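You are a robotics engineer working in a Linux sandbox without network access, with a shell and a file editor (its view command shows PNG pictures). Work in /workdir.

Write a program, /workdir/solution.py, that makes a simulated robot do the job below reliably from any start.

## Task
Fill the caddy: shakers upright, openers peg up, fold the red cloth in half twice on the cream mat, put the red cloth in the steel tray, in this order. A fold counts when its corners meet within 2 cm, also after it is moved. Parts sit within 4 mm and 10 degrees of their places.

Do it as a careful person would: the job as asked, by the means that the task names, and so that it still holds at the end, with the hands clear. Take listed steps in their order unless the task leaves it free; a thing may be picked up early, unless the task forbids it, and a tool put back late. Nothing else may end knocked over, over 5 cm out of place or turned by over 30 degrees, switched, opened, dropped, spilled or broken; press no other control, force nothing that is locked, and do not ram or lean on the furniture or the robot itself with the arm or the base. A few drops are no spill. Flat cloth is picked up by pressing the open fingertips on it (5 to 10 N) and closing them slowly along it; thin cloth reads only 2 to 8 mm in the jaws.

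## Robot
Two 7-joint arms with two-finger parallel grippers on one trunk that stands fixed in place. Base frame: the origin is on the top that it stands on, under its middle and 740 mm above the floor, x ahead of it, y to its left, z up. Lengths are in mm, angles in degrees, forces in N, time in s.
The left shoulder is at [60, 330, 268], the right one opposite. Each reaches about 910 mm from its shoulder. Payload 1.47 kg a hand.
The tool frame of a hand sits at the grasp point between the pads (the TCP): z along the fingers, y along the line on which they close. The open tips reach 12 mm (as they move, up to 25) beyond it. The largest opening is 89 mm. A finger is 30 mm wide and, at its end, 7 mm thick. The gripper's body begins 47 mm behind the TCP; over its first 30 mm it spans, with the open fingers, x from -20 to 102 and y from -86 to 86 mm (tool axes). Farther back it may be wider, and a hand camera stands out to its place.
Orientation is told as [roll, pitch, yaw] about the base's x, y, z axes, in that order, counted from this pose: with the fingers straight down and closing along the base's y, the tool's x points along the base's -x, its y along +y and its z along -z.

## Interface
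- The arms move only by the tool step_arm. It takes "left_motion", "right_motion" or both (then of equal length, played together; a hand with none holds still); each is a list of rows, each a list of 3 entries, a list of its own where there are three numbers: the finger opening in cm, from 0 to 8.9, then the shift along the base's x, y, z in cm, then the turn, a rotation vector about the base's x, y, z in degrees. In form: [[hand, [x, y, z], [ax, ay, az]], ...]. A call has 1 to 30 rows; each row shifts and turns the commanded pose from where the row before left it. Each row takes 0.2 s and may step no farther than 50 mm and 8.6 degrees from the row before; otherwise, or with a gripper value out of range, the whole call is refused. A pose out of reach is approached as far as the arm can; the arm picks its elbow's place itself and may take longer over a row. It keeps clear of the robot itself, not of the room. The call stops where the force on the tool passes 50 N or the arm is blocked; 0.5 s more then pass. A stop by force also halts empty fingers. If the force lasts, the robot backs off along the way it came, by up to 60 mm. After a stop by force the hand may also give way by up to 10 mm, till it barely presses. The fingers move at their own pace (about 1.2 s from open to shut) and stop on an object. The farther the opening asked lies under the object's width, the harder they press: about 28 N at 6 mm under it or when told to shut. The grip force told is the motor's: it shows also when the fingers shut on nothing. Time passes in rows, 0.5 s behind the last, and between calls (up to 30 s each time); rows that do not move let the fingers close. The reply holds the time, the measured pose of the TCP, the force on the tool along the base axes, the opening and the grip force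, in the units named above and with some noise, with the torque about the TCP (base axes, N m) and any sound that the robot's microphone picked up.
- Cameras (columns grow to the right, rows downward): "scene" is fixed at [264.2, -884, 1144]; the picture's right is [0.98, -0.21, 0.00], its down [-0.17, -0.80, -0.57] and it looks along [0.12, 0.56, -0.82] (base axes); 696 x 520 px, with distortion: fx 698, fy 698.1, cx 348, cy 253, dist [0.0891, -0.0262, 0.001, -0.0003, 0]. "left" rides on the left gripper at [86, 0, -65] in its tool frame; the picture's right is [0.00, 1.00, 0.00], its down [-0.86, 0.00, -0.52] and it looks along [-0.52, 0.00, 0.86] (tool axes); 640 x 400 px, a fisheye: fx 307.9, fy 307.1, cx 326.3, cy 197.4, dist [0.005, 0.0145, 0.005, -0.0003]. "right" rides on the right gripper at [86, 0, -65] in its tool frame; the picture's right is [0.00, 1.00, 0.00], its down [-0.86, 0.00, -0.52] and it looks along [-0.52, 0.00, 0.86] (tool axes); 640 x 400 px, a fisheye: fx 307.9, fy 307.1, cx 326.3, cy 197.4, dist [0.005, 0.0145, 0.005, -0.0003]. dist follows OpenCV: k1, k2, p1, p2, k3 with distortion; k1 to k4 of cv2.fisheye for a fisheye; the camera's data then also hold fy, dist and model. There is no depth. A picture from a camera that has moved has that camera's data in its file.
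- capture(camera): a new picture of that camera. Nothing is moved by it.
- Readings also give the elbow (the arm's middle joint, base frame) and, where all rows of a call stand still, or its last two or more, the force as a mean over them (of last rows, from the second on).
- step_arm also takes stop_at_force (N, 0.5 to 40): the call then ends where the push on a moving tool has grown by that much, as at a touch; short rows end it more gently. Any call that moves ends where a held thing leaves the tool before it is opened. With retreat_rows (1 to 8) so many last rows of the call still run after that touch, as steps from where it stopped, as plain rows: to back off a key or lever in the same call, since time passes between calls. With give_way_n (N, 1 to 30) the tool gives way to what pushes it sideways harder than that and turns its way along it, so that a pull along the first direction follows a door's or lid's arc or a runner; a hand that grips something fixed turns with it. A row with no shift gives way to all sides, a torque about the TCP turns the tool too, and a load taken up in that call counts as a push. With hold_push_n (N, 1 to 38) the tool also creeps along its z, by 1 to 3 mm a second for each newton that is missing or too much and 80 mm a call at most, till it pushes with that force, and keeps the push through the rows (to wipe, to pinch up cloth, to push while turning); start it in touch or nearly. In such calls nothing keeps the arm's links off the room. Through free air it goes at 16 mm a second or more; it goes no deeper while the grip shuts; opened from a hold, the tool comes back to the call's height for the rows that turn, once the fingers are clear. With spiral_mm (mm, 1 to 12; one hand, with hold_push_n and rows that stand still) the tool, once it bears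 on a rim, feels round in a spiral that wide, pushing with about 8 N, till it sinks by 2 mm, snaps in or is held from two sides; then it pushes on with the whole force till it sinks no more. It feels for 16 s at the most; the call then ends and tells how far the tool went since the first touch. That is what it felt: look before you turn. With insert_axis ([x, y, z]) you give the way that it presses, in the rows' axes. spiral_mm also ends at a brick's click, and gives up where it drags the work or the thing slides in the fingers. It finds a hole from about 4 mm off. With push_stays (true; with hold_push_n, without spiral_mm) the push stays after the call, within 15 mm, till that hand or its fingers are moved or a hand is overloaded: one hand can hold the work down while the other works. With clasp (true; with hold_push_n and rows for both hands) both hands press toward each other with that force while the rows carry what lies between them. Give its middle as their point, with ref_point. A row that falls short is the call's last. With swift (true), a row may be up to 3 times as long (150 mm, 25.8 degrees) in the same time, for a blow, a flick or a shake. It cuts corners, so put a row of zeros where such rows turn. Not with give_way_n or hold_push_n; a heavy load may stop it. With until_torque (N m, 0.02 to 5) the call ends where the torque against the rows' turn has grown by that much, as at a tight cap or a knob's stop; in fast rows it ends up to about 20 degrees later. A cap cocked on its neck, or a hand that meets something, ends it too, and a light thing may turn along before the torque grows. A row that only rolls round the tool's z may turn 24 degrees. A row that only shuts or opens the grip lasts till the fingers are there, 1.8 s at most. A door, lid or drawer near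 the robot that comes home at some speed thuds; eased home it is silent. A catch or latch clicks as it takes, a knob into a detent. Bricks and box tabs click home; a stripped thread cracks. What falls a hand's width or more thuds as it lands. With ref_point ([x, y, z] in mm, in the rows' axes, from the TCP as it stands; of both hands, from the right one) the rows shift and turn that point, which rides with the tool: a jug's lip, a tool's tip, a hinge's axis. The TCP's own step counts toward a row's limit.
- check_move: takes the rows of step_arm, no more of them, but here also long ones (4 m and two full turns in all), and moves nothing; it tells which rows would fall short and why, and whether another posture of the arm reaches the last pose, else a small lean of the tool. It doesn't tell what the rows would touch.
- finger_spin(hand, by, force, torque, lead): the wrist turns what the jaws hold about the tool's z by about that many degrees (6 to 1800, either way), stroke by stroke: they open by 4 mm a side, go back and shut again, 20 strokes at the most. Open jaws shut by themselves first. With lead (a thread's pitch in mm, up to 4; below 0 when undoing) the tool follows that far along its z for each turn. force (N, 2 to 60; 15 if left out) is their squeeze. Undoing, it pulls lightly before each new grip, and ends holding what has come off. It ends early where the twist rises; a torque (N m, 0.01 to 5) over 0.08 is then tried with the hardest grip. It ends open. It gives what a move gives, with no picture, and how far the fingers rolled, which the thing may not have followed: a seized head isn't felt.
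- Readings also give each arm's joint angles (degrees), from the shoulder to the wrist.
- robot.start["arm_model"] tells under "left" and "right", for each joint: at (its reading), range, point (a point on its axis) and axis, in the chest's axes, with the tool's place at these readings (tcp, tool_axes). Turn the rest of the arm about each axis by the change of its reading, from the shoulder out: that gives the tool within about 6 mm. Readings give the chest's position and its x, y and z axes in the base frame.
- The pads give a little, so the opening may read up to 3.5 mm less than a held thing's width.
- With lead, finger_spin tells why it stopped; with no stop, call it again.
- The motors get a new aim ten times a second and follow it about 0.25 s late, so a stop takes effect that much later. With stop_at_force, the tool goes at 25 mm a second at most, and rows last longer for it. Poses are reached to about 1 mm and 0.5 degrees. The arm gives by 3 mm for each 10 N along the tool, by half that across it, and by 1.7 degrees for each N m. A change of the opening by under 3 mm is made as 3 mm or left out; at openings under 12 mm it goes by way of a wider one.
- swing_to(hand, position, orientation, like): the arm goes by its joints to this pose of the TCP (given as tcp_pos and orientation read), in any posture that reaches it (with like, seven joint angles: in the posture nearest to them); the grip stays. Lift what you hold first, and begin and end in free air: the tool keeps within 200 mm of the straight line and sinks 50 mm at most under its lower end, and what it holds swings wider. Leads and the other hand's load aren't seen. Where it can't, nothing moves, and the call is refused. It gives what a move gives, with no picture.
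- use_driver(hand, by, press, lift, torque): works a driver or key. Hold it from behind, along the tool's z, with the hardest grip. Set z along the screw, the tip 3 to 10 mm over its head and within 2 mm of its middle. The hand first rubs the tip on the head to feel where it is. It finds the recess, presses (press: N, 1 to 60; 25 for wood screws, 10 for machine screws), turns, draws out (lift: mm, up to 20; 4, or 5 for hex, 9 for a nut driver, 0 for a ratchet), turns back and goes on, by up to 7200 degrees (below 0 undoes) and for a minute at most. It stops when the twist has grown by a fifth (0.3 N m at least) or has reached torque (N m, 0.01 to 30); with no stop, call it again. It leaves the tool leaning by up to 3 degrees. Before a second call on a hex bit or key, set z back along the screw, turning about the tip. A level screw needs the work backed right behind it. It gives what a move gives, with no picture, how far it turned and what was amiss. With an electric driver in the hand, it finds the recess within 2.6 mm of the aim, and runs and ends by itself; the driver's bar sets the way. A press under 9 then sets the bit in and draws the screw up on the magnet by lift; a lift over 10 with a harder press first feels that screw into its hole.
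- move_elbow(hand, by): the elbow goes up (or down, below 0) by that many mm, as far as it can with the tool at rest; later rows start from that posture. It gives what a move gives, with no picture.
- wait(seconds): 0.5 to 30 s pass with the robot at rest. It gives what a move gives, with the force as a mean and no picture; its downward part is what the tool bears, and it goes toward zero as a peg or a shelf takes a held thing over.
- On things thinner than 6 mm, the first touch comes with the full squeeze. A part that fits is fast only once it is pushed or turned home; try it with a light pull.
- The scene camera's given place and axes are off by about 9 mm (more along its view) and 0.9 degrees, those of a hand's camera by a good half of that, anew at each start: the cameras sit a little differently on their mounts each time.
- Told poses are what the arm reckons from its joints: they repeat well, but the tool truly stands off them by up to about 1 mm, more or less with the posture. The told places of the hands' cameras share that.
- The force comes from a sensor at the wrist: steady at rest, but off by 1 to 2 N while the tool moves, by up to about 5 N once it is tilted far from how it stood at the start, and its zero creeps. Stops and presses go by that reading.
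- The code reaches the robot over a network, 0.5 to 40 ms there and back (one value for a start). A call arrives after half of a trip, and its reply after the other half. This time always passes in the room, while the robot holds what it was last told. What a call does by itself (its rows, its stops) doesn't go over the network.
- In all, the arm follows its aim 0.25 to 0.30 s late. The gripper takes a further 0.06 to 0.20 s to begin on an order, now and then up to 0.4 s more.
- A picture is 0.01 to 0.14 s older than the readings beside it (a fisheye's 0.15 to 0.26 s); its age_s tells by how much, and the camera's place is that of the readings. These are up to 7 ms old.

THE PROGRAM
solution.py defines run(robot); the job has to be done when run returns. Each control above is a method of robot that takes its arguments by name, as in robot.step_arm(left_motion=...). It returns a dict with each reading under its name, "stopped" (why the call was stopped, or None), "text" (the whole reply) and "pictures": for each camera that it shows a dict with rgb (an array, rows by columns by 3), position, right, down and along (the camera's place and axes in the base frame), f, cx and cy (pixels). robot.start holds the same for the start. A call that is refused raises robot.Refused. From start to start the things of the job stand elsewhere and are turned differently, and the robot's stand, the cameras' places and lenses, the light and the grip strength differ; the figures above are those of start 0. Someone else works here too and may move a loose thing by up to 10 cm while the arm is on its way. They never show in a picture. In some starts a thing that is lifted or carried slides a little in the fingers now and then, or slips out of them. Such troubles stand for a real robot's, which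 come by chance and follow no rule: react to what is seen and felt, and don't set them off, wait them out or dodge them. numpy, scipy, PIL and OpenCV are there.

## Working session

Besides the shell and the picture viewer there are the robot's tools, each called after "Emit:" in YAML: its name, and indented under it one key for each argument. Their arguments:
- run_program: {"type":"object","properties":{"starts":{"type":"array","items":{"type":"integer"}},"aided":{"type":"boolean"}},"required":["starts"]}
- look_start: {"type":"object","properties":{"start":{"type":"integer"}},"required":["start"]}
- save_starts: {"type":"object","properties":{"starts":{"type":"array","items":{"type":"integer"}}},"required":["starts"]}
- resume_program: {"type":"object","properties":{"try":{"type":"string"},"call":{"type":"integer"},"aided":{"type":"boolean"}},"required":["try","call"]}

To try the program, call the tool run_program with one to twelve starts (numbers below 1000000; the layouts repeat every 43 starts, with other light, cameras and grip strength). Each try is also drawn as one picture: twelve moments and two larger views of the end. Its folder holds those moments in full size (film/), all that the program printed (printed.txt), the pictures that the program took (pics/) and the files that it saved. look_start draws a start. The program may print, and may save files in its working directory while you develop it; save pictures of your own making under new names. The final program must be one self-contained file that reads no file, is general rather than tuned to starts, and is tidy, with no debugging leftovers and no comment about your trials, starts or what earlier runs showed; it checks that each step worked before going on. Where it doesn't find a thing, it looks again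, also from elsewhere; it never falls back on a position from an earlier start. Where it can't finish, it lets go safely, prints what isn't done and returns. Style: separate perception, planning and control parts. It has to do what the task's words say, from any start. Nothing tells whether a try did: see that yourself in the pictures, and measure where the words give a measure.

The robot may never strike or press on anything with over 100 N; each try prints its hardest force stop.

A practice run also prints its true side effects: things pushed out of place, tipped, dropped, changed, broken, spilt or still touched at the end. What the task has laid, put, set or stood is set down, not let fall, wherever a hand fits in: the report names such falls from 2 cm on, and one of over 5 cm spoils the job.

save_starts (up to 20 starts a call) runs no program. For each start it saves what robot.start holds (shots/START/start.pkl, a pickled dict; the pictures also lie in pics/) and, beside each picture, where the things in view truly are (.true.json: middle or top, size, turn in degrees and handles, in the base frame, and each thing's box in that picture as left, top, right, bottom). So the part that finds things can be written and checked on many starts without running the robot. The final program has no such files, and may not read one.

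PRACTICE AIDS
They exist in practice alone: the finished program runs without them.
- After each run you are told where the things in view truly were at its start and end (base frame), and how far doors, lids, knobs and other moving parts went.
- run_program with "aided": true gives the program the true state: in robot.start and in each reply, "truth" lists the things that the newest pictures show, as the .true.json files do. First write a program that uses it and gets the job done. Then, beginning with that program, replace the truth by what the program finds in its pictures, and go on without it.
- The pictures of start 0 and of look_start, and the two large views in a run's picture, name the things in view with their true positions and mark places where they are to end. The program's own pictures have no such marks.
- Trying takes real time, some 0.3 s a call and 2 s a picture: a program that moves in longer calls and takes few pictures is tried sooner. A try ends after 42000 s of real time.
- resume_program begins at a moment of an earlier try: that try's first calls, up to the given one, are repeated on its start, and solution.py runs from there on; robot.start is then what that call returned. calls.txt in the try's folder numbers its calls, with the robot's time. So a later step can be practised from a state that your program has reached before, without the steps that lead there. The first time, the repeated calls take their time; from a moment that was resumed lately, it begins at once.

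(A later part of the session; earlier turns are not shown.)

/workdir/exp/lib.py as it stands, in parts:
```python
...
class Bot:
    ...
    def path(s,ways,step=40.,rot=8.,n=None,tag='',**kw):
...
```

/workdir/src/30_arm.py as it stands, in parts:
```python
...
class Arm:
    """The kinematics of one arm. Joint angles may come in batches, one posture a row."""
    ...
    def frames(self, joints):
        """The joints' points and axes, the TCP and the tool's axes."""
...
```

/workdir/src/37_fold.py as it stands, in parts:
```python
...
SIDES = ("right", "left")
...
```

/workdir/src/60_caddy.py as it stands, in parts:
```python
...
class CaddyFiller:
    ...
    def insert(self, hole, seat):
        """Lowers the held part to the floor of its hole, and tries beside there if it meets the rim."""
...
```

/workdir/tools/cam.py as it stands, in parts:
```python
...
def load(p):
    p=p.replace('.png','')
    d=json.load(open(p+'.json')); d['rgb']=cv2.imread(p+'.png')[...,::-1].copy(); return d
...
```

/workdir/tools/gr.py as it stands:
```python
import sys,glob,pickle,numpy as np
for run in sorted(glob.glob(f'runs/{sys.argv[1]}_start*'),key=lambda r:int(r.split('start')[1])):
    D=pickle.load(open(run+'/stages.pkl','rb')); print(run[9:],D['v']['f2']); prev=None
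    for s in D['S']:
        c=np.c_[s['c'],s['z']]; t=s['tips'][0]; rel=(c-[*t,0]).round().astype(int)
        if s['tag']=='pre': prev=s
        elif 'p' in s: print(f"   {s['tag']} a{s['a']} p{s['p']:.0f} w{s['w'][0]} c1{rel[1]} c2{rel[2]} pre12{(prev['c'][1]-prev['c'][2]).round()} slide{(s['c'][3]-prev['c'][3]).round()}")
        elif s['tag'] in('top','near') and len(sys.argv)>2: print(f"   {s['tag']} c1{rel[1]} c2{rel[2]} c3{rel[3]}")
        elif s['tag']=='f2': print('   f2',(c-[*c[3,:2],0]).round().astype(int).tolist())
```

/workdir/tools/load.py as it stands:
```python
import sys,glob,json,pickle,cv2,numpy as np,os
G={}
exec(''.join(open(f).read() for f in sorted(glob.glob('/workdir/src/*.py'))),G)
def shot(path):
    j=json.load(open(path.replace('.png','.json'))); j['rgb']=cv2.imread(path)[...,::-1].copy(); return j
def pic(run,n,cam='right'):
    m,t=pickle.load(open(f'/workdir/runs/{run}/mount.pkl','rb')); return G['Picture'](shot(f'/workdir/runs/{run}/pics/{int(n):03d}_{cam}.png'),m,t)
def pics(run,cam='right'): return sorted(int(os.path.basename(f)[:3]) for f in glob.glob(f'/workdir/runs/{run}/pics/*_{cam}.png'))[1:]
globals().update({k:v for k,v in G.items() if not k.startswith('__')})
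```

View /workdir/view/a.png

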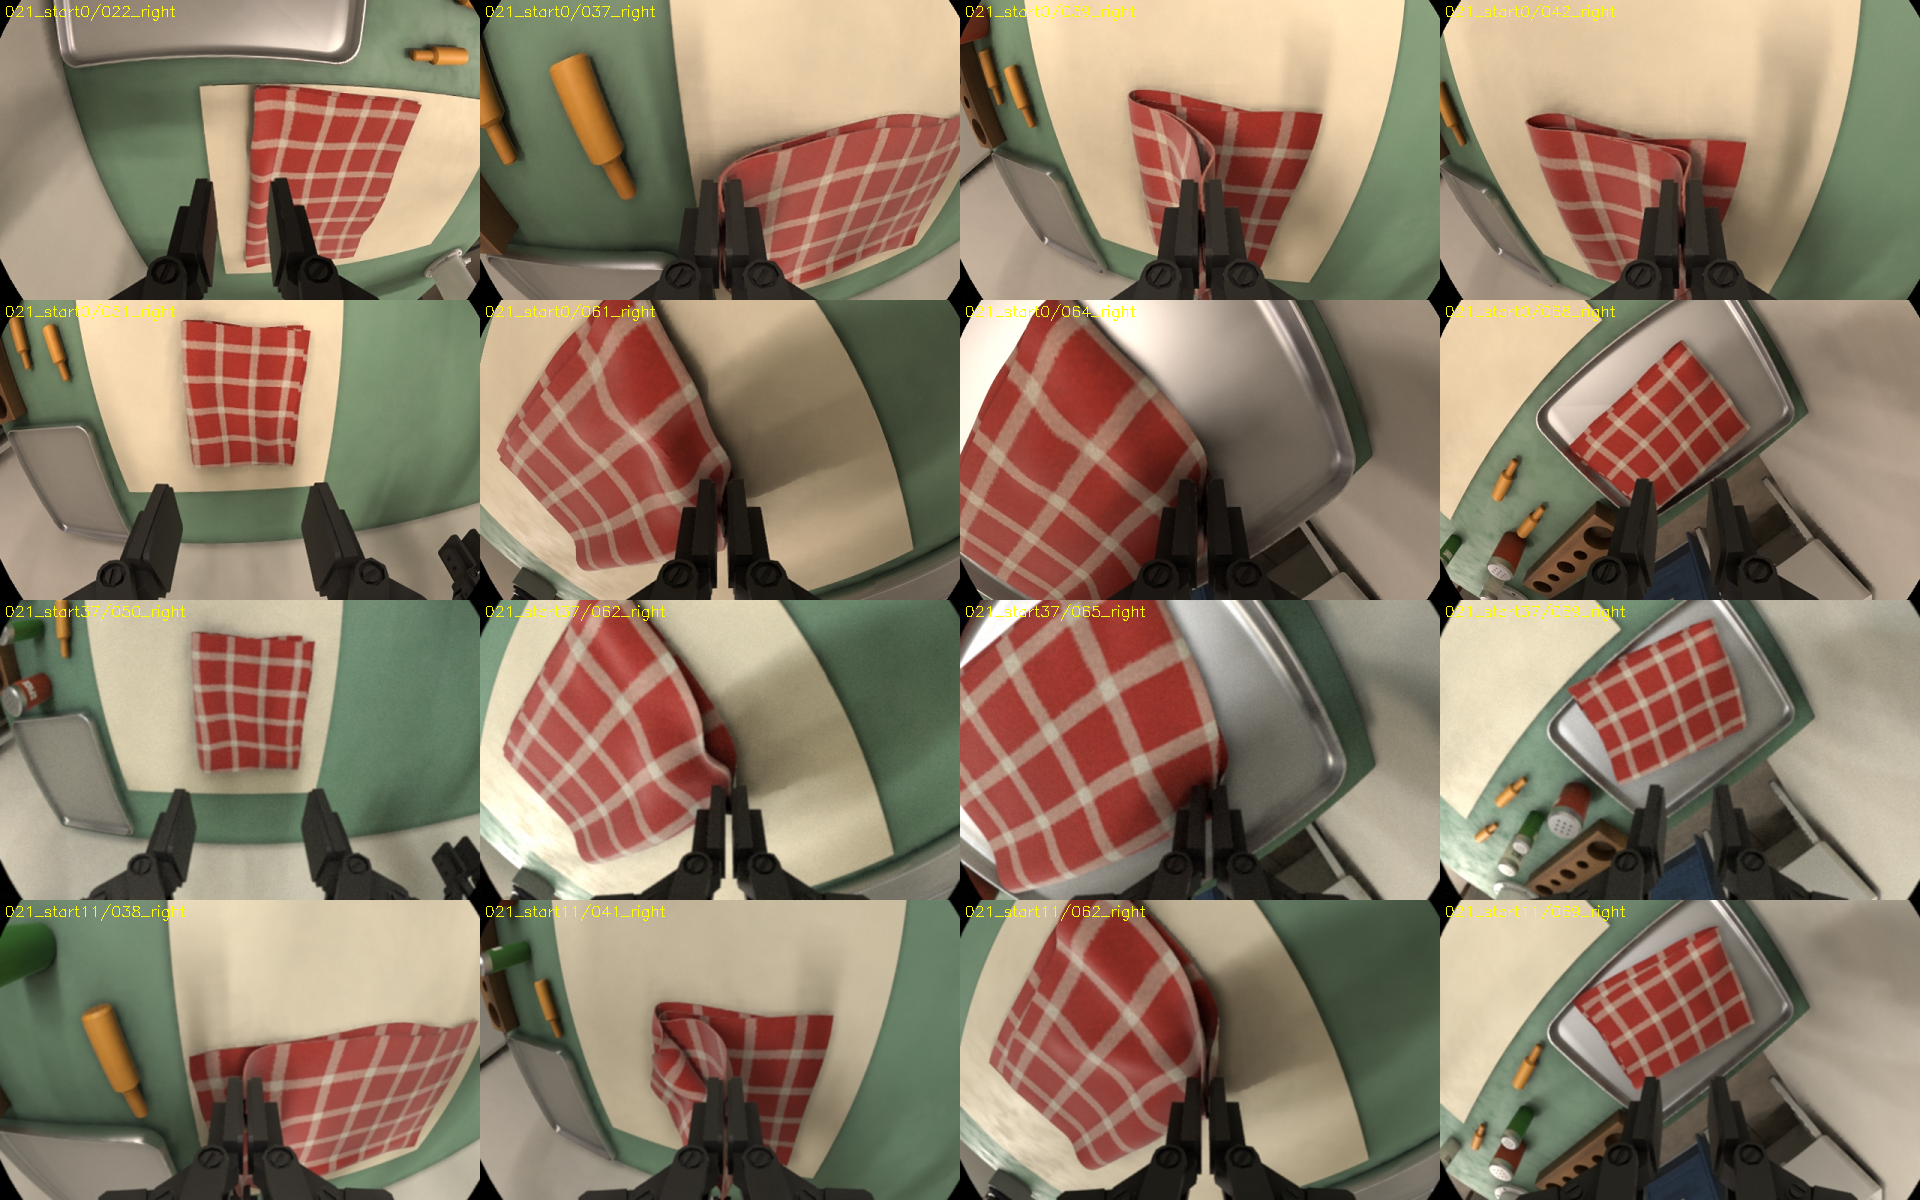

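```bash
cd /workdir; for s in 0 31 37; do grep "step_arm" runs/021_start$s/out.txt | grep " l p.*| r p" | sed -n '12,17p' | sed 's/ F\[[^]]*\]//g; s/ w[0-9.]* g[0-9.]*//g' | cut -c1-230; echo; done; python3 - <<'E'
import sys; sys.path.insert(0,'/workdir/tools')
from load import *
S=pickle.load(open('/workdir/shots/0/start.pkl','rb'))
A={s:Arm(S,s) for s in SIDES}
print(A['right'].frames(np.array([[0,0,0,90,0,90,0.]]))[0][0].round(), A['right'].frames(np.array([[0,0,0,90,0,90,0.]]))[2])
def segs(side,j):
    p,ax,tcp,tool=A[side].frames(np.array([j],float)); p=p[0]; tcp=tcp[0]; z=tool[0][:,2]
    return dict(fore=(p[3],p[5]),wr=(tcp-z*247,tcp-z*150),w56=(p[5],tcp-z*247),hand=(tcp-z*150,tcp-z*60),up=(p[1],p[2]))
def dist(a,b):
    u=np.linspace(0,1,30)[:,None]; P=a[0]+u*(a[1]-a[0]); Q=b[0]+u*(b[1]-b[0]); return np.linalg.norm(P[:,None]-Q[None],axis=-1).min()
def show(tag,jl,jr):
    L,R=segs('left',jl),segs('right',jr); d=sorted((round(dist(L[a],R[b])),a,b) for a in L for b in R)[:5]; print(tag,d)
show('b16',[-5,42,44,85,-25,62,41],[8,27,41,102,-24,64,-120]); show('b30',[-2,42,42,85,-25,60,42],[6,24,42,107,-23,61,-120])
for s in (0,31,37):
    log=pickle.load(open(f'/workdir/runs/021_start{s}/log.pkl','rb'))
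    for n,name,kw,r in log:
        if 'left_motion' in kw and 'right_motion' in kw and n>24 and n<38: show(f'{s} #{n}',r['left_joint angles'],r['right_joint angles'])
E
```

```text
#25 [64.3] step_arm14 {'hold_push_n': 6} l p[586.4, -112.6, 34.7] o[-7.1, 0.7, 177.8] j[43, 63, -2, 51, -5, 70, 42] | r p[435.9, -120.4, 31.0] o[7.1, 0.2, -2.3] j[-18, 18, 43, 140, -13, 24, -143] (45s) STOP stopped in row 14 (righ
#26 [65.3] step_arm2  l p[586.7, -113.4, 34.6] o[-7.1, 0.7, 177.8] j[43, 63, -2, 51, -5, 70, 42] | r p[436.3, -121.2, 30.7] o[7.4, 0.5, -2.7] j[-18, 18, 43, 140, -12, 24, -143] (20s)
#27 [67.5] step_arm3  l p[585.4, -113.2, 58.1] o[-7.2, 0.6, 177.7] j[43, 61, -2, 50, -5, 73, 41] | r p[435.1, -122.0, 56.3] o[7.3, 0.7, -2.8] j[-22, 13, 48, 140, -6, 29, -147] (36s)
#29 [71.3] step_arm11  l p[577.4, 73.9, 110.7] o[16.1, -0.1, 177.7] j[-31, 45, 63, 105, -32, 49, 40] | r p[430.6, 84.1, 110.1] o[-16.4, -0.1, -2.4] j[22, 41, 41, 87, -34, 78, -107] (63s)
#31 [72.7] step_arm4  l p[580.3, 113.8, 58.3] o[15.1, 0.1, 177.5] j[-34, 49, 60, 109, -38, 44, 39] | r p[432.5, 124.8, 58.3] o[-15.0, -0.2, -2.1] j[28, 50, 38, 79, -37, 76, -105] (20s)
#33 [73.7] step_arm2  l p[580.2, 123.2, 40.0] o[15.2, 0.2, 177.6] j[-35, 51, 59, 109, -41, 43, 40] | r p[432.7, 133.4, 40.1] o[-15.0, 0.0, -2.6] j[30, 54, 37, 77, -38, 75, -104] (14s)

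#25 [65.6] step_arm14 {'hold_push_n': 6} l p[589.9, -110.7, 35.9] o[-7.0, 1.0, 179.0] j[43, 63, -2, 51, -4, 70, 42] | r p[432.9, -125.6, 30.1] o[7.4, -0.3, -1.1] j[-20, 17, 44, 142, -13, 23, -144] (51s) STOP stopped in row 14 (rig
#26 [66.6] step_arm2  l p[590.0, -111.0, 35.9] o[-7.1, 1.0, 179.0] j[43, 63, -2, 50, -4, 70, 42] | r p[432.6, -119.5, 30.5] o[7.7, -0.3, -1.3] j[-19, 18, 44, 141, -13, 23, -144] (19s)
#27 [67.9] step_arm3  l p[588.0, -110.6, 57.9] o[-7.2, 0.8, 178.9] j[43, 61, -2, 50, -4, 72, 42] | r p[431.9, -120.2, 55.6] o[7.5, -0.2, -1.3] j[-24, 13, 50, 141, -6, 27, -148] (23s)
#29 [71.5] step_arm11  l p[574.9, 75.4, 115.5] o[16.0, 0.1, 178.9] j[-30, 41, 60, 107, -28, 47, 38] | r p[421.4, 83.2, 115.1] o[-16.1, 0.2, -1.0] j[20, 40, 44, 89, -35, 78, -107] (51s)
#31 [73.1] step_arm4  l p[574.8, 112.9, 58.6] o[15.1, 0.1, 178.9] j[-32, 44, 56, 111, -32, 41, 37] | r p[419.5, 119.4, 57.4] o[-15.1, 0.0, -1.2] j[26, 49, 40, 84, -38, 75, -104] (20s)
#33 [74.2] step_arm2  l p[575.9, 119.8, 40.7] o[15.2, 0.2, 179.0] j[-31, 46, 54, 111, -33, 39, 37] | r p[420.0, 127.8, 39.9] o[-15.1, 0.0, -1.1] j[28, 52, 39, 81, -39, 74, -103] (15s)

#25 [60.4] step_arm14 {'hold_push_n': 6} l p[591.5, -121.8, 28.4] o[-7.8, 1.5, 180.0] j[44, 68, -4, 43, -3, 73, 44] | r p[450.4, -121.4, 28.5] o[8.7, 0.2, -0.2] j[-17, 20, 40, 138, -11, 24, -148] (43s)
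#26 [61.3] step_arm2  l p[591.5, -121.8, 28.4] o[-7.8, 1.5, 180.0] j[44, 68, -4, 43, -3, 73, 44] | r p[450.4, -121.4, 28.5] o[8.7, 0.2, -0.2] j[-17, 20, 40, 138, -11, 24, -148] (15s)
#27 [62.2] step_arm3  l p[595.9, -114.8, 31.5] o[-7.6, 2.0, -179.2] j[44, 67, -4, 45, -3, 72, 44] | r p[450.9, -120.0, 31.3] o[8.8, 0.0, 0.2] j[-18, 20, 41, 138, -11, 24, -148] (14s) STOP stopped in row 2 (left hand): the force on
#29 [68.3] step_arm12  l p[578.4, 79.9, 107.9] o[15.8, -0.1, 179.5] j[-33, 47, 65, 106, -36, 50, 44] | r p[438.9, 89.3, 108.6] o[-15.9, -0.1, -0.3] j[5, 71, 84, 82, -72, 103, -94] (100s) NOTE ['stops so far: 1, the hardest at 73 N
#31 [69.8] step_arm4  l p[581.8, 132.2, 58.6] o[15.2, 0.0, -179.9] j[-37, 49, 61, 110, -39, 44, 40] | r p[437.3, 135.5, 57.6] o[-15.2, 0.0, 0.2] j[15, 76, 79, 72, -74, 99, -96] (20s) NOTE ['stops so far: 1, the hardest at 73 N']
#33 [71.6] step_arm2  l p[580.9, 140.5, 38.8] o[15.3, 0.0, -180.0] j[-38, 52, 60, 110, -43, 43, 41] | r p[437.5, 143.3, 40.1] o[-15.2, 0.0, 0.2] j[16, 78, 79, 70, -77, 99, -96] (24s) NOTE ['stops so far: 1, the hardest at 73 N']

[[  60. -330.  268.]
 [  60. -330.  268.]
 [  60. -330.  561.]
 [ 112. -330.  561.]
 [ 455. -330.  638.]
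 [ 455. -330.  638.]
 [ 531. -330.  541.]] [[ 530.95591251 -329.71741377  391.68989787]]
b16 [(96, 'fore', 'w56'), (96, 'fore', 'wr'), (104, 'w56', 'w56'), (104, 'w56', 'wr'), (140, 'fore', 'hand')]
b30 [(98, 'fore', 'w56'), (98, 'fore', 'wr'), (109, 'w56', 'w56'), (109, 'w56', 'wr'), (140, 'fore', 'hand')]
0 #25 [(107, 'fore', 'w56'), (107, 'fore', 'wr'), (110, 'w56', 'w56'), (110, 'w56', 'wr'), (147, 'fore', 'hand')]
0 #26 [(107, 'fore', 'w56'), (107, 'fore', 'wr'), (110, 'w56', 'w56'), (110, 'w56', 'wr'), (146, 'fore', 'hand')]
0 #27 [(106, 'fore', 'w56'), (106, 'fore', 'wr'), (109, 'w56', 'w56'), (109, 'w56', 'wr'), (144, 'fore', 'hand')]
0 #29 [(89, 'fore', 'w56'), (89, 'fore', 'wr'), (100, 'w56', 'w56'), (100, 'w56', 'wr'), (139, 'fore', 'hand')]
0 #31 [(88, 'fore', 'w56'), (88, 'fore', 'wr'), (100, 'w56', 'w56'), (100, 'w56', 'wr'), (138, 'fore', 'hand')]
0 #33 [(89, 'fore', 'w56'), (89, 'fore', 'wr'), (100, 'w56', 'w56'), (100, 'w56', 'wr'), (138, 'fore', 'hand')]
0 #34 [(89, 'fore', 'w56'), (89, 'fore', 'wr'), (99, 'w56', 'w56'), (99, 'w56', 'wr'), (137, 'fore', 'hand')]
0 #36 [(99, 'fore', 'w56'), (99, 'fore', 'wr'), (109, 'w56', 'w56'), (109, 'w56', 'wr'), (145, 'fore', 'hand')]
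0 #37 [(87, 'fore', 'w56'), (87, 'fore', 'wr'), (100, 'w56', 'w56'), (100, 'w56', 'wr'), (138, 'fore', 'hand')]
31 #25 [(118, 'fore', 'w56'), (118, 'fore', 'wr'), (121, 'w56', 'w56'), (121, 'w56', 'wr'), (155, 'fore', 'hand')]
31 #26 [(114, 'fore', 'w56'), (114, 'fore', 'wr'), (118, 'w56', 'w56'), (118, 'w56', 'wr'), (152, 'fore', 'hand')]
31 #27 [(113, 'fore', 'w56'), (113, 'fore', 'wr'), (117, 'w56', 'w56'), (117, 'w56', 'wr'), (150, 'fore', 'hand')]
31 #29 [(90, 'fore', 'w56'), (90, 'fore', 'wr'), (102, 'w56', 'w56'), (102, 'w56', 'wr'), (141, 'fore', 'hand')]
31 #31 [(91, 'fore', 'w56'), (91, 'fore', 'wr'), (104, 'w56', 'w56'), (104, 'w56', 'wr'), (142, 'fore', 'hand')]
31 #33 [(90, 'fore', 'w56'), (90, 'fore', 'wr'), (103, 'w56', 'w56'), (103, 'w56', 'wr'), (140, 'fore', 'hand')]
31 #34 [(89, 'fore', 'w56'), (89, 'fore', 'wr'), (103, 'w56', 'w56'), (103, 'w56', 'wr'), (139, 'fore', 'hand')]
31 #36 [(101, 'fore', 'w56'), (101, 'fore', 'wr'), (112, 'w56', 'w56'), (112, 'w56', 'wr'), (148, 'fore', 'hand')]
31 #37 [(88, 'fore', 'w56'), (88, 'fore', 'wr'), (105, 'w56', 'w56'), (105, 'w56', 'wr'), (140, 'fore', 'hand')]
37 #25 [(95, 'fore', 'w56'), (95, 'fore', 'wr'), (97, 'w56', 'w56'), (97, 'w56', 'wr'), (134, 'fore', 'hand')]
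37 #26 [(95, 'fore', 'w56'), (95, 'fore', 'wr'), (97, 'w56', 'w56'), (97, 'w56', 'wr'), (134, 'wr', 'w56')]
37 #27 [(101, 'fore', 'w56'), (101, 'fore', 'wr'), (103, 'w56', 'w56'), (103, 'w56', 'wr'), (138, 'fore', 'hand')]
37 #29 [(88, 'fore', 'w56'), (88, 'fore', 'wr'), (97, 'w56', 'w56'), (97, 'w56', 'wr'), (135, 'fore', 'hand')]
37 #31 [(89, 'fore', 'w56'), (89, 'fore', 'wr'), (98, 'w56', 'w56'), (98, 'w56', 'wr'), (137, 'fore', 'hand')]
37 #33 [(90, 'fore', 'w56'), (90, 'fore', 'wr'), (99, 'w56', 'w56'), (99, 'w56', 'wr'), (137, 'fore', 'hand')]
37 #34 [(89, 'fore', 'w56'), (89, 'fore', 'wr'), (98, 'w56', 'w56'), (98, 'w56', 'wr'), (137, 'fore', 'hand')]
37 #36 [(103, 'fore', 'w56'), (103, 'fore', 'wr'), (110, 'w56', 'w56'), (110, 'w56', 'wr'), (145, 'hand', 'hand')]
37 #37 [(92, 'fore', 'w56'), (92, 'fore', 'wr'), (101, 'w56', 'w56'), (101, 'w56', 'wr'), (140, 'fore', 'hand')]
```

```bash
cd /workdir; for s in 0 1 8 11 15 31 32 33; do echo "== $s"; grep -h "TRUE pre" runs/021_start$s/out.txt | cut -c1-170; grep -A1 -m2 "hold_push" runs/021_start$s/out.txt | tail -2 | sed 's/ j\[[^]]*\]//g' | cut -c1-360; done
```

```text
== 0
  TRUE pre [[-8, 134, 7], [-17, -149, 8], [-12, -151, 5], [2, 131, 5]] hull [[171, -162], [182, 117], [-8, 134], [-17, -149]] top 18.0
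#25 [64.3] step_arm14 {'hold_push_n': 6} l p[586.4, -112.6, 34.7] o[-7.1, 0.7, 177.8] F[-0.3, 0.1, 3.0] w3.2 g4.5 | r p[435.9, -120.4, 31.0] o[7.1, 0.2, -2.3] F[-0.1, 0.3, 4.3] w18.8 g0.4 (45s) STOP stopped in row 14 (right hand): the held thing left the tool; the commanded
#26 [65.3] step_arm2  l p[586.7, -113.4, 34.6] o[-7.1, 0.7, 177.8] F[-0.4, 0.4, 3.4] w3.2 g5.3 | r p[436.3, -121.2, 30.7] o[7.4, 0.5, -2.7] F[0.6, -0.9, 4.9] w2.9 g27.8 (20s)
== 1
  TRUE pre [[-10, 134, 7], [-15, -149, 8], [-10, -152, 5], [-1, 130, 5]] hull [[173, -160], [181, 119], [-10, 134], [-15, -149]] top 19.0
#25 [61.1] step_arm14 {'hold_push_n': 6} l p[583.4, -105.6, 31.9] o[-10.9, 0.0, 178.4] F[-0.2, -0.3, 1.5] w0.0 g20.5 | r p[437.7, -126.6, 30.6] o[7.9, 0.7, -2.8] F[-2.2, -48.3, 0.6] w11.1 g25.4 (36s)
#26 [62.0] step_arm2  l p[583.4, -105.6, 31.9] o[-10.9, -0.1, 178.4] F[-0.3, -0.3, 1.9] w0.0 g20.6 | r p[437.7, -126.6, 30.6] o[7.9, 0.7, -2.8] F[-2.6, -48.3, 0.4] w11.1 g26.2 (14s)
== 8
  TRUE pre [[-10, 134, 7], [-14, -149, 8], [-12, -151, 5], [0, 131, 5]] hull [[173, -159], [181, 119], [-10, 134], [-14, -149]] top 18.0
#24 [62.4] step_arm14 {'hold_push_n': 6} l p[587.3, -113.1, 34.7] o[-5.4, 0.5, 178.0] F[0.1, 0.5, 5.6] w4.0 g9.9 | r p[437.2, -118.7, 31.0] o[5.9, 0.0, -1.6] F[0.2, 0.4, 2.4] w17.6 g1.7 (43s) STOP stopped in row 13 (right hand): the held thing left the tool; the commanded
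#25 [63.3] step_arm2  l p[587.2, -113.3, 34.8] o[-5.4, 0.5, 178.0] F[0.0, 0.6, 5.0] w4.0 g9.6 | r p[437.7, -119.2, 31.2] o[6.0, 0.1, -1.9] F[0.8, -0.9, 3.5] w2.9 g27.7 (18s)
== 11
  TRUE pre [[-14, 134, 7], [-9, -149, 8], [-5, -152, 5], [-5, 131, 5]] hull [[-9, -149], [179, -153], [177, 126], [-14, 134]] top 17.0
#26 [66.9] step_arm13 {'hold_push_n': 6} l p[592.5, -105.9, 32.9] o[-7.6, 0.5, -179.6] F[-0.9, 0.7, 13.2] w6.7 g18.7 | r p[442.7, -123.1, 29.9] o[5.7, 0.6, -1.3] F[-3.2, -35.5, 3.2] w16.6 g21.2 (64s)
#27 [67.8] step_arm2  l p[592.5, -106.0, 32.9] o[-7.6, 0.5, -179.6] F[-0.9, 0.7, 13.4] w6.7 g18.8 | r p[442.7, -123.1, 29.9] o[5.7, 0.7, -1.3] F[-3.0, -35.4, 3.2] w16.6 g21.1 (17s)
== 15
  TRUE pre [[-15, 133, 7], [-7, -149, 8], [-3, -152, 5], [-7, 130, 5]] hull [[-7, -149], [182, -151], [176, 128], [-15, 133]] top 18.0
#25 [63.0] step_arm14 {'hold_push_n': 6} l p[596.6, -97.9, 30.4] o[-7.6, -0.2, -179.0] F[-0.8, -1.9, 7.1] w2.3 g28.2 | r p[453.2, -123.3, 30.1] o[5.8, 0.6, -0.6] F[-3.4, -44.0, 1.0] w16.0 g26.2 (56s)
#26 [63.9] step_arm2  l p[596.5, -97.9, 30.5] o[-7.6, -0.1, -179.0] F[-0.4, -1.5, 6.6] w2.3 g27.4 | r p[453.3, -123.3, 30.1] o[5.8, 0.6, -0.6] F[-3.3, -44.0, 1.2] w16.0 g26.2 (18s)
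== 31
  TRUE pre [[-11, 132, 7], [-13, -151, 8], [-9, -153, 5], [-1, 129, 5]] hull [[175, -160], [180, 119], [-11, 132], [-13, -151]] top 19.0
#25 [65.6] step_arm14 {'hold_push_n': 6} l p[589.9, -110.7, 35.9] o[-7.0, 1.0, 179.0] F[0.6, 0.4, 5.6] w3.2 g10.8 | r p[432.9, -125.6, 30.1] o[7.4, -0.3, -1.1] F[-2.9, -11.3, 9.5] w18.9 g11.7 (51s) STOP stopped in row 14 (right hand): the held thing left the tool; the commanded
#26 [66.6] step_arm2  l p[590.0, -111.0, 35.9] o[-7.1, 1.0, 179.0] F[0.5, 0.9, 5.1] w3.2 g10.6 | r p[432.6, -119.5, 30.5] o[7.7, -0.3, -1.3] F[-0.4, 0.4, 4.1] w2.6 g27.9 (19s)
== 32
  TRUE pre [[-11, 134, 7], [-12, -149, 8], [-9, -152, 5], [-3, 131, 5]] hull [[-12, -149], [176, -157], [180, 122], [-11, 134]] top 19.0
#26 [64.1] step_arm14 {'hold_push_n': 3.5} l p[588.4, -105.2, 36.0] o[-7.8, 0.3, 179.4] F[-0.9, -0.6, 10.7] w2.8 g28.1 | r p[440.4, -122.9, 30.3] o[5.6, 0.7, -2.6] F[-0.5, -42.5, -0.9] w16.3 g26.4 (57s)
#27 [65.1] step_arm2  l p[588.5, -105.3, 36.0] o[-7.8, 0.3, 179.4] F[-1.0, -0.2, 9.9] w2.8 g27.5 | r p[440.4, -122.8, 30.3] o[5.6, 0.7, -2.6] F[-0.7, -42.5, -0.6] w16.3 g26.1 (15s)
== 33
  TRUE pre [[-10, 133, 7], [-13, -150, 8], [-8, -154, 5], [-1, 129, 5]] hull [[174, -160], [181, 119], [-10, 133], [-13, -150]] top 20.0
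#25 [61.5] step_arm13 {'hold_push_n': 6} l p[584.0, -96.8, 52.3] o[-11.2, 0.1, 178.8] F[-0.1, 0.1, 0.4] w0.0 g22.2 | r p[438.7, -98.4, 43.1] o[12.9, 0.1, -1.3] F[-0.4, 0.5, 0.1] w0.0 g20.0 (10s)
#26 [62.5] step_arm2  l p[583.7, -96.9, 52.1] o[-11.3, 0.1, 178.7] F[-0.2, 0.0, 0.2] w0.0 g22.6 | r p[439.0, -98.5, 43.2] o[12.9, 0.1, -1.3] F[-0.4, 0.2, 0.3] w0.0 g20.8 (3s)
```

```bash
cd /workdir; python3 tools/gr.py 020 | cut -c1-150; grep -n "def fold2" -A32 dev/e9.py | cut -c1-220
```

```text
start0 {'roll': 4, 'F': 6, 'as': (20, 26, 32)}
   l0 a20 p16 w2.1 c1[-74 -17   7] c2[-89 -16   5] pre12[-3.  2.] slide[ 0. -5.]
   l1 a26 p19 w2.1 c1[-81 -21   7] c2[-95 -18   5] pre12[ 4. -1.] slide[1. 0.]
   l2 a32 p30 w2.1 c1[-85 -23  29] c2[-85 -23  27] pre12[ 4. -2.] slide[ 4. -5.]
   f2 [[-10, -1, 5], [-5, 6, 6], [-12, -23, 9], [0, 0, 5]]
start1 {'roll': 4, 'F': 6, 'as': (32, 32, 26)}
   l0 a32 p18 w2.7 c1[-92  -8  44] c2[-86 -10  43] pre12[-2.  2.] slide[2. 6.]
   l1 a32 p24 w2.3 c1[-80 -22  23] c2[-83 -22  21] pre12[-5.  1.] slide[ 1. -1.]
   l2 a26 p18 w2.7 c1[-95 -19   9] c2[-89 -19   5] pre12[-6.  0.] slide[0. 0.]
   f2 [[-10, 2, 7], [12, 6, 7], [2, -12, 9], [0, 0, 5]]
start3 {'roll': 2, 'F': 6, 'as': (20, 26, 32), 'rad': 0.9}
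   l0 a20 p15 w2.0 c1[-75 -16   7] c2[-96 -16   5] pre12[-4.  2.] slide[ 0. -4.]
   l1 a26 p17 w2.4 c1[-79 -18   7] c2[-95 -17   5] pre12[6. 0.] slide[0. 0.]
   l2 a32 p31 w2.0 c1[-85 -29  23] c2[-91 -31   5] pre12[ 5. -1.] slide[ 0. -7.]
   f2 [[-11, -1, 6], [98, -64, 13], [-55, -172, 5], [0, 0, 5]]
start8 {'roll': 6, 'F': 6, 'as': (20, 26, 32)}
   l0 a20 p16 w2.0 c1[-88 -16  15] c2[-88 -18   5] pre12[-4.  3.] slide[-1. -6.]
   l1 a26 p18 w2.9 c1[-89 -20  12] c2[-86 -20   9] pre12[-3.  1.] slide[4. 0.]
   l2 a32 p30 w2.3 c1[-86 -30  32] c2[-82 -26  27] pre12[-7.  1.] slide[-1. -4.]
   f2 [[-12, -4, 5], [-14, 0, 6], [-8, -19, 11], [0, 0, 5]]
start11 {'roll': 4, 'F': 12, 'as': (20, 26, 32), 'ir': 85}
   l0 a20 p14 w1.9 c1[-73 -18   9] c2[-84 -18   5] pre12[-2.  3.] slide[ 0. -2.]
   l1 a26 p15 w1.9 c1[-75 -21  13] c2[-88 -19   5] pre12[4. 0.] slide[1. 2.]
   l2 a32 p23 w1.9 c1[-79 -28  11] c2[-86 -24   5] pre12[ 5. -2.] slide[2. 1.]
   f2 [[-11, 0, 6], [49, -51, 8], [-54, -163, 5], [0, 0, 5]]
start15 {'roll': 4, 'F': 3, 'as': (20, 32, 26), 'ir': 85}
   l0 a20 p15 w2.0 c1[-84 -14  36] c2[-80 -20   5] pre12[-5.  3.] slide[-1. -6.]
   l1 a32 p33 w2.7 c1[-73 -38  15] c2[-71 -36  12] pre12[-6.  0.] slide[ 2. -9.]
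   l2 a26 p18 w3.1 c1[-87 -25  24] c2[-84 -23  23] pre12[-4. -2.] slide[0. 0.]
   f2 [[-10, 2, 7], [-17, 14, 5], [-12, -3, 11], [0, 0, 5]]
start16 {'roll': 6, 'F': 12, 'as': (26, 20, 26), 'rad': 0.9}
   l0 a26 p19 w2.9 c1[-78 -21   5] c2[-61 -19   5] pre12[-2.  2.] slide[ 1. -4.]
   l1 a20 p17 w2.9 c1[-95 -19  21] c2[-84 -23   5] pre12[-15.   1.] slide[ 3. -4.]
   l2 a26 p29 w2.9 c1[-91 -29  27] c2[-78 -32  15] pre12[-12.   2.] slide[  2. -13.]
   f2 [[-10, 3, 7], [-5, 3, 8], [2, -9, 10], [0, 0, 5]]
start30 {'roll': 4, 'F': 6, 'side': 1.6, 'as': (26, 32, 26)}
   l0 a26 p15 w2.0 c1[-58 -12   7] c2[-94 -13   5] pre12[-2.  3.] slide[ 1. 13.]
   l1 a32 p26 w3.6 c1[-79 -27  23] c2[-95 -24  17] pre12[19. -3.] slide[3. 8.]
   l2 a26 p27 w2.0 c1[-86 -28   7] c2[-101  -24    5] pre12[11. -5.] slide[0. 1.]
   f2 [[-11, -2, 6], [100, -64, 9], [-54, -159, 5], [0, 0, 5]]
start31 {'roll': 6, 'F': 6, 'side': 1.6, 'as': (20, 32, 20), 'ir': 100}
   l0 a20 p16 w1.9 c1[-95 -16  26] c2[-95 -16  24] pre12[-3.  2.] slide[-2.  2.]
   l1 a32 p43 w0.0 c1[-97  20  25] c2[-99 -47   5] pre12[-5.  2.] slide[  2. -12.]
start32 {'roll': 8, 'F': 6, 'as': (32, 26, 20), 'ir': 85}
   l0 a32 p19 w2.8 c1[-85 -12  40] c2[-82 -13  36] pre12[-3.  3.] slide[-2.  4.]
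   l1 a26 p15 w2.3 c1[-86 -12  32] c2[-79 -15  27] pre12[-5.  3.] slide[0. 3.]
   l2 a20 p17 w2.8 c1[-67 -18   5] c2[-60 -17   5] pre12[-8.  3.] slide[-1. -6.]
   f2 [[-8, 5, 7], [-10, 22, 2], [-2, 12, 10], [0, 0, 5]]
start33 {'roll': 4, 'F': 6, 'as': (23, 29, 23), 'ir': 75}
   l0 a23 p15 w2.0 c1[-64 -18  10] c2[-72 -17   5] pre12[-6.  4.] slide[ 0. -1.]
   l1 a29 p20 w2.0 c1[-64 -22  20] c2[-74 -22   5] pre12[0. 1.] slide[1. 2.]
   l2 a23 p20 w2.4 c1[-66 -25  22] c2[-77 -22   5] pre12[ 3. -3.] slide[-2. -3.]
   f2 [[-14, -3, 6], [-10, 7, 5], [-43, -217, 6], [0, 0, 5]]
start37 {'roll': 6, 'F': 6, 'as': (29, 23, 36)}
   l0 a29 p7 w0.0 c1[-94 -10   8] c2[-89 -13   5] pre12[-4.  3.] slide[ 1. 12.]
   l1 a23 p16 w2.8 c1[-91 -16  24] c2[-86 -18  16] pre12[-5.  3.] slide[ 0. -3.]
   l2 a36 p27 w3.2 c1[-86 -24  33] c2[-80 -30  24] pre12[-6.  3.] slide[-1. -1.]
   f2 [[-10, 3, 7], [1, 8, 8], [1, 1, 10], [0, 0, 5]]
63:def fold2(rig,room,o,k,v):
64-    global AXES
65-    go(rig,{'left':[rig.pose('left').moved(heading(90)*150+UP*100)]},49)
66-    for i,a in enumerate(v['as']):
67-        at,d,x,B,p,A=grab(rig,room,v,a,f'l{i}')
68-        if i<len(v['as'])-1:
69-            shift(rig,{'right':-UP*20},2); rig.grip(['right'],24.0); shift(rig,{'right':UP*8-d*14},2); shift(rig,{'right':UP*25},1)
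70-    AXES=x,d; p=float(np.clip(p,12,65)); R=141.5-p; rad=v.get('rad',1.0); lean=v.get('lean',15); over=v.get('over',4)
71-    def arc(angle,r,lean): return at(B-d*(141.5+r*np.cos(np.radians(angle)))+x*v.get('dx',-3)*angle/180,8+r*np.sin(np.radians(angle)),lean)
72-    go(rig,{'right':[arc(t,R*rad*f,lean*max(t-60,0)/70) for t,f in((35,1),(60,.97),(90,.92),(115,.9),(135,.92))]},28)
73-    o,k=stage(rig,room,'top',('right',)); B=(o[0]+o[3])/2
74-    go(rig,{'right':[at(B-d*(p+8-over)+x*v.get('dx',-3),34,lean)]},20)
75-    o,k=stage(rig,room,'near',('right',)); B=(o[0]+o[3])/2
76-    end=at(B-d*(p-over)+x*v.get('dx',-3),16,lean)
77-    go(rig,{'right':[end]},12); rig.grip(['right'],25.0); stage(rig,room,'open',('right',))
78-    go(rig,{'right':[at(B+d*8+x*v.get('dx',-3),17,-5)]},12); shift(rig,{'right':UP*110},3)
79-    go(rig,{'right':[Pose(level(B+x*70-d*70,220),end.yaw)]},49,60.0)
80-def haul(rig,room,o,k,v):
81-    loc=room.mat.local(k); near=k[np.argsort(loc[:,1])[:2]]; near=near[np.argsort(room.mat.local(near)[:,0])]
82-    tipc=o[3]+AXES[0]*189-AXES[1]*140; print('  closed',room.mat.local(tipc).round(),room.mat.local(near[1]).round()); ang=bearing(o[3]-tipc); d=heading(ang); a=v.get('a',46); into=room.tray.angle-36.4-10
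83-    op=a+8; yaw=ang+90; pinch=tipc+d*(a-2); start=leaned(level(tipc+d*(a-8)/2,17),yaw,ang,-v.get('roll',2)); way=d
84-    goal=room.tray.middle+heading(into)*(120-a)
85-    ready(rig,room,'right',start.at_height(180),op)
86-    go(rig,{'right':[start.moved(UP*35)]},45); go(rig,{'right':[start]},20)
87-    sweep(rig,{'right':way},op,v.get('F',5),5.0); shift(rig,{'right':UP*0.3},2); shift(rig,{'right':UP*15},2); stage(rig,room,'hlift',('right',))
88-    h1,a2,h2=v.get('c',(200,-10,200))
89-    handles=np.array([pinch,pinch+heading(room.mat.angle-95)*h1,goal-heading(room.mat.angle+a2)*h2,goal]); u=np.linspace(0,1,19)[:,None]
90-    curve=np.hstack([(1-u)**3,3*u*(1-u)**2,3*u**2*(1-u),u**3])@handles
91-    t=pinch+d*150; yaws=[]
92-    for q in curve[1:]: t=q-unit(q-t)*150; yaws.append(yaw+wrap(bearing(t-q)-ang))
93-    yaws=np.array(yaws)+np.linspace(0,1,18)**3*v.get('twist',10)
94-    path=[tips_at(level(p,v.get('z',35)),y) for p,y in zip(curve[1:],yaws)]; path.append(path[-1].at_height(v.get('zend',32)))
95-    def outward(p,t):
```

```bash
cd /workdir; python3 tools/st.py 018 f1,f2 | cut -c1-200; grep -n "def fold2" -A22 dev/e6.py | cut -c1-230; for s in 0 1 3 8 11 15; do  grep -h "TRUE f1" runs/018_start$s/out.txt | cut -c1-100; grep -m2 "hold_push" runs/018_start$s/out.txt | tail -1 | sed 's/ j\[[^]]*\]//g' | cut -c1-300; done
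```

```text
018:0 / |1 L[-7 4] R[-3 3] w[3.2, 2.5] |f2 *101/101* 0[-37 43] 1[-33 54] 2[-49 88] z[8 5 5 7] w4.0
018:1 deep220 / |1 L[-9 3] R[-3 2] w[2.7, 2.3] |f2 *284/284* 0[-232 -19] 1[-282 -37] 2[-201 13] z[7 5 5 6] w3.6
018:3 brush40 / a52 |1 L[-9 2] R[-3 2] w[2.8, 2.0] |f2 *271/271* 0[-212 -17] 1[-263 -67] 2[-192 -5] z[5 5 5 6] w2.8
018:8 deep220 brush40 / twist0 |1 L[-10 3] R[-3 2] w[3.2, 2.0]
018:11 one0 / twist0 a52 |1 L[-9 4] R[-5 3] w[3.0, 2.2] |f2 *268/268* 0[-203 116] 1[-247 104] 2[-153 136] z[15 5 5 5] w0.0
018:15 over12 deep190 / |1 L[-8 3] R[-5 4] w[3.1, 2.0] |f2 *251/251* 0[-218 -77] 1[-239 -76] 2[-219 -79] z[11 5 5 6] w3.9
018:16 over0 deep190 / twist0 |1 L[-9 4] R[-4 3] w[2.9, 2.9] |f2 *247/248* 0[-178 -7] 1[-244 -38] 2[-112 19] z[5 5 5 23] w6.1
018:30 br55 step18 / a52 |1 L[-9 4] R[-4 3] w[3.2, 2.0] |f2 *264/264* 0[-210 50] 1[-263 19] 2[-182 121] z[5 5 18 6]
018:31 br55 deep200 ly-4 / |1 L[-9 3] R[-2 3] w[2.9, 2.6] |f2 *139/140* 0[-98 26] 1[-139 -6] 2[-95 45] z[5 5 5 16] w4.5
018:32 lean-12 deep190 / twist0 |1 L[-9 4] R[-5 3] w[2.8, 2.1] |f2 *204/204* 0[-159 62] 1[-187 82] 2[-139 95] z[13 5 5 5]
018:33 a39 brush40 deep190 / a52 twist0 |1 L[-9 3] R[-3 2] w[2.8, 3.2] |f2 *203/203* 0[-128 13] 1[-202 -15] 2[-61 -11] z[6 5 5 15] w5.2
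018:37 ir14 il18 br20 / |1 L[-11 3] R[-2 2] w[2.8, 2.3] |f2 *190/190* 0[-130 85] 1[-152 114] 2[-109 94] z[21 1 5 5] w4.8
48:def fold2(rig,room,o,k,v):
49-    a=v.get('a',36); op=a+8.0; A,B=ends(room,o,k); lean=v.get('lean',10)
50-    ang=bearing(B['right']+B['left']-A['right']-A['left']); d=heading(ang); x=heading(ang-90); ins={'right':x*v.get('ir',15),'left':-x*v.get('il',12)}
51-    yaw={'right':ang-90,'left':ang+90}
52-    def at(s,place,h,lean): return tips_at(level(place+ins[s],h),yaw[s],0,lean*np.sign(wrap(yaw[s]-ang)))
53-    start={s:at(s,A[s]+d*(a-op/2),10,-4*36/a) for s in SIDES}
54-    ready(rig,room,'right',start['right'].at_height(180).moved(-d*60),op); ready(rig,room,'left',start['left'].at_height(180).moved(d*60),op)
55-    go(rig,{s:[start[s].at_height(150),start[s].moved(UP*35)] for s in SIDES},45); go(rig,{s:[start[s]] for s in SIDES},20)
56-    sweep(rig,{s:d for s in SIDES},op,v.get('F',6)); shift(rig,{s:UP*0.3 for s in SIDES},2)
57-    shift(rig,{s:UP*22+d*20 for s in SIDES},3); stage(rig,room,'lift',('right',))
58-    def tip(s,share,h,lean): return at(s,A[s]+d*(a-2)+(B[s]-A[s]-d*(2*a-2-v.get('over',6))+x*v.get('dx',-8))*share,h,lean)
59-    H=(141-a)*.82
60-    go(rig,{s:[tip(s,.42,H,0),tip(s,.58,H,lean/2),tip(s,.92,32,lean)] for s in SIDES},v.get('step',22))
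61-    o,k=stage(rig,room,'near',('right',)); moved=(o[0]+o[3])/2-B['right']; B={s:B[s]+moved for s in SIDES}
62-    z=v.get('z',15)
63-    go(rig,{s:[tip(s,1,z,lean)] for s in SIDES},12); rig.grip(SIDES,v.get('rel',25.0)); stage(rig,room,'open',('right',))
64-    go(rig,{s:[tip(s,1,z,-5).moved(d*(a+v.get('brush',4)))] for s in SIDES},12)
65-    if v.get('press'):
66-        rig.press(SIDES,v['press'],v.get('rows',6)); stage(rig,room,'pressed',('right',))
67-        if v.get('iron'): rig._play({s:[[rig.opening[s]/10,(d*v['iron']/40).tolist(),[0,0,0]]]*4 for s in SIDES},hold_push_n=v['press']); stage(rig,room,'ironed',('right',))
68-    shift(rig,{s:UP*110 for s in SIDES},3)
69-    go(rig,{'left':[rig.pose('left').moved(d*150+UP*60)]},49)
70-    go(rig,{'right':[Pose(level(B['right']+x*70-d*70,220),yaw['right'])]},49,60.0)
  TRUE f1 [[-37, 142, 7], [-46, -141, 8], [-43, -144, 5], [-30, 138, 5]] hull [[142, -155], [154, 12
#24 [62.8] step_arm15 {'hold_push_n': 6} l p[571.2, 130.6, 30.6] o[3.8, -0.2, 177.6] F[-1.5, 1.5, 6.5] w2.9 g4.2 | r p[416.8, 138.8, 31.2] o[-3.9, -0.4, -2.4] F[2.3, 1.0, 5.9] w3.2 g9.6 (69s)
  TRUE f1 [[-39, 142, 7], [-45, -141, 8], [-42, -143, 5], [-30, 139, 5]] hull [[143, -153], [151, 12
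#24 [62.3] step_arm15 {'hold_push_n': 6} l p[569.2, 133.2, 32.9] o[4.1, 0.4, 178.2] F[0.2, 1.9, 7.8] w6.7 g14.2 | r p[415.0, 139.6, 31.8] o[-3.7, -0.4, -1.8] F[0.8, 1.4, 4.9] w2.7 g9.3 (58s)
  TRUE f1 [[-39, 140, 7], [-44, -142, 8], [-41, -144, 5], [-30, 138, 5]] hull [[144, -154], [152, 12
#25 [63.9] step_arm15 {'hold_push_n': 6} l p[569.0, 132.8, 30.7] o[4.2, 0.3, 178.1] F[-0.3, 1.0, 6.3] w2.0 g8.4 | r p[414.4, 138.2, 30.8] o[-3.5, -0.2, -1.4] F[1.1, 0.9, 4.6] w3.2 g4.8 (61s)
  TRUE f1 [[-40, 141, 7], [-45, -142, 8], [-42, -144, 5], [-30, 138, 5]] hull [[143, -153], [151, 12
#23 [65.8] step_arm15 {'hold_push_n': 6} l p[567.4, 133.1, 30.8] o[3.6, 0.1, 178.2] F[-0.7, 1.3, 5.2] w2.3 g7.4 | r p[414.3, 139.1, 31.5] o[-3.8, -0.4, -1.6] F[1.5, 1.4, 5.6] w3.2 g12.7 (70s)
  TRUE f1 [[-45, 140, 7], [-39, -143, 8], [-34, -146, 5], [-36, 136, 5]] hull [[-39, -143], [149, -1
#24 [65.2] step_arm15 {'hold_push_n': 6} l p[565.4, 139.4, 33.2] o[4.2, 0.3, -179.1] F[-0.2, 2.1, 8.0] w6.7 g14.3 | r p[410.4, 139.0, 30.3] o[-3.3, -0.1, 0.8] F[0.5, 0.7, 4.3] w3.0 g9.9 (59s)
  TRUE f1 [[-46, 138, 7], [-36, -144, 8], [-31, -148, 5], [-38, 135, 5]] hull [[-36, -144], [152, -1
#23 [64.3] step_arm15 {'hold_push_n': 6} l p[563.4, 139.2, 30.8] o[4.0, -0.1, -178.5] F[0.1, 0.8, 4.6] w3.1 g6.6 | r p[409.7, 137.3, 30.9] o[-3.7, -0.6, 2.2] F[1.1, 1.5, 5.4] w3.1 g3.7 (55s)
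```

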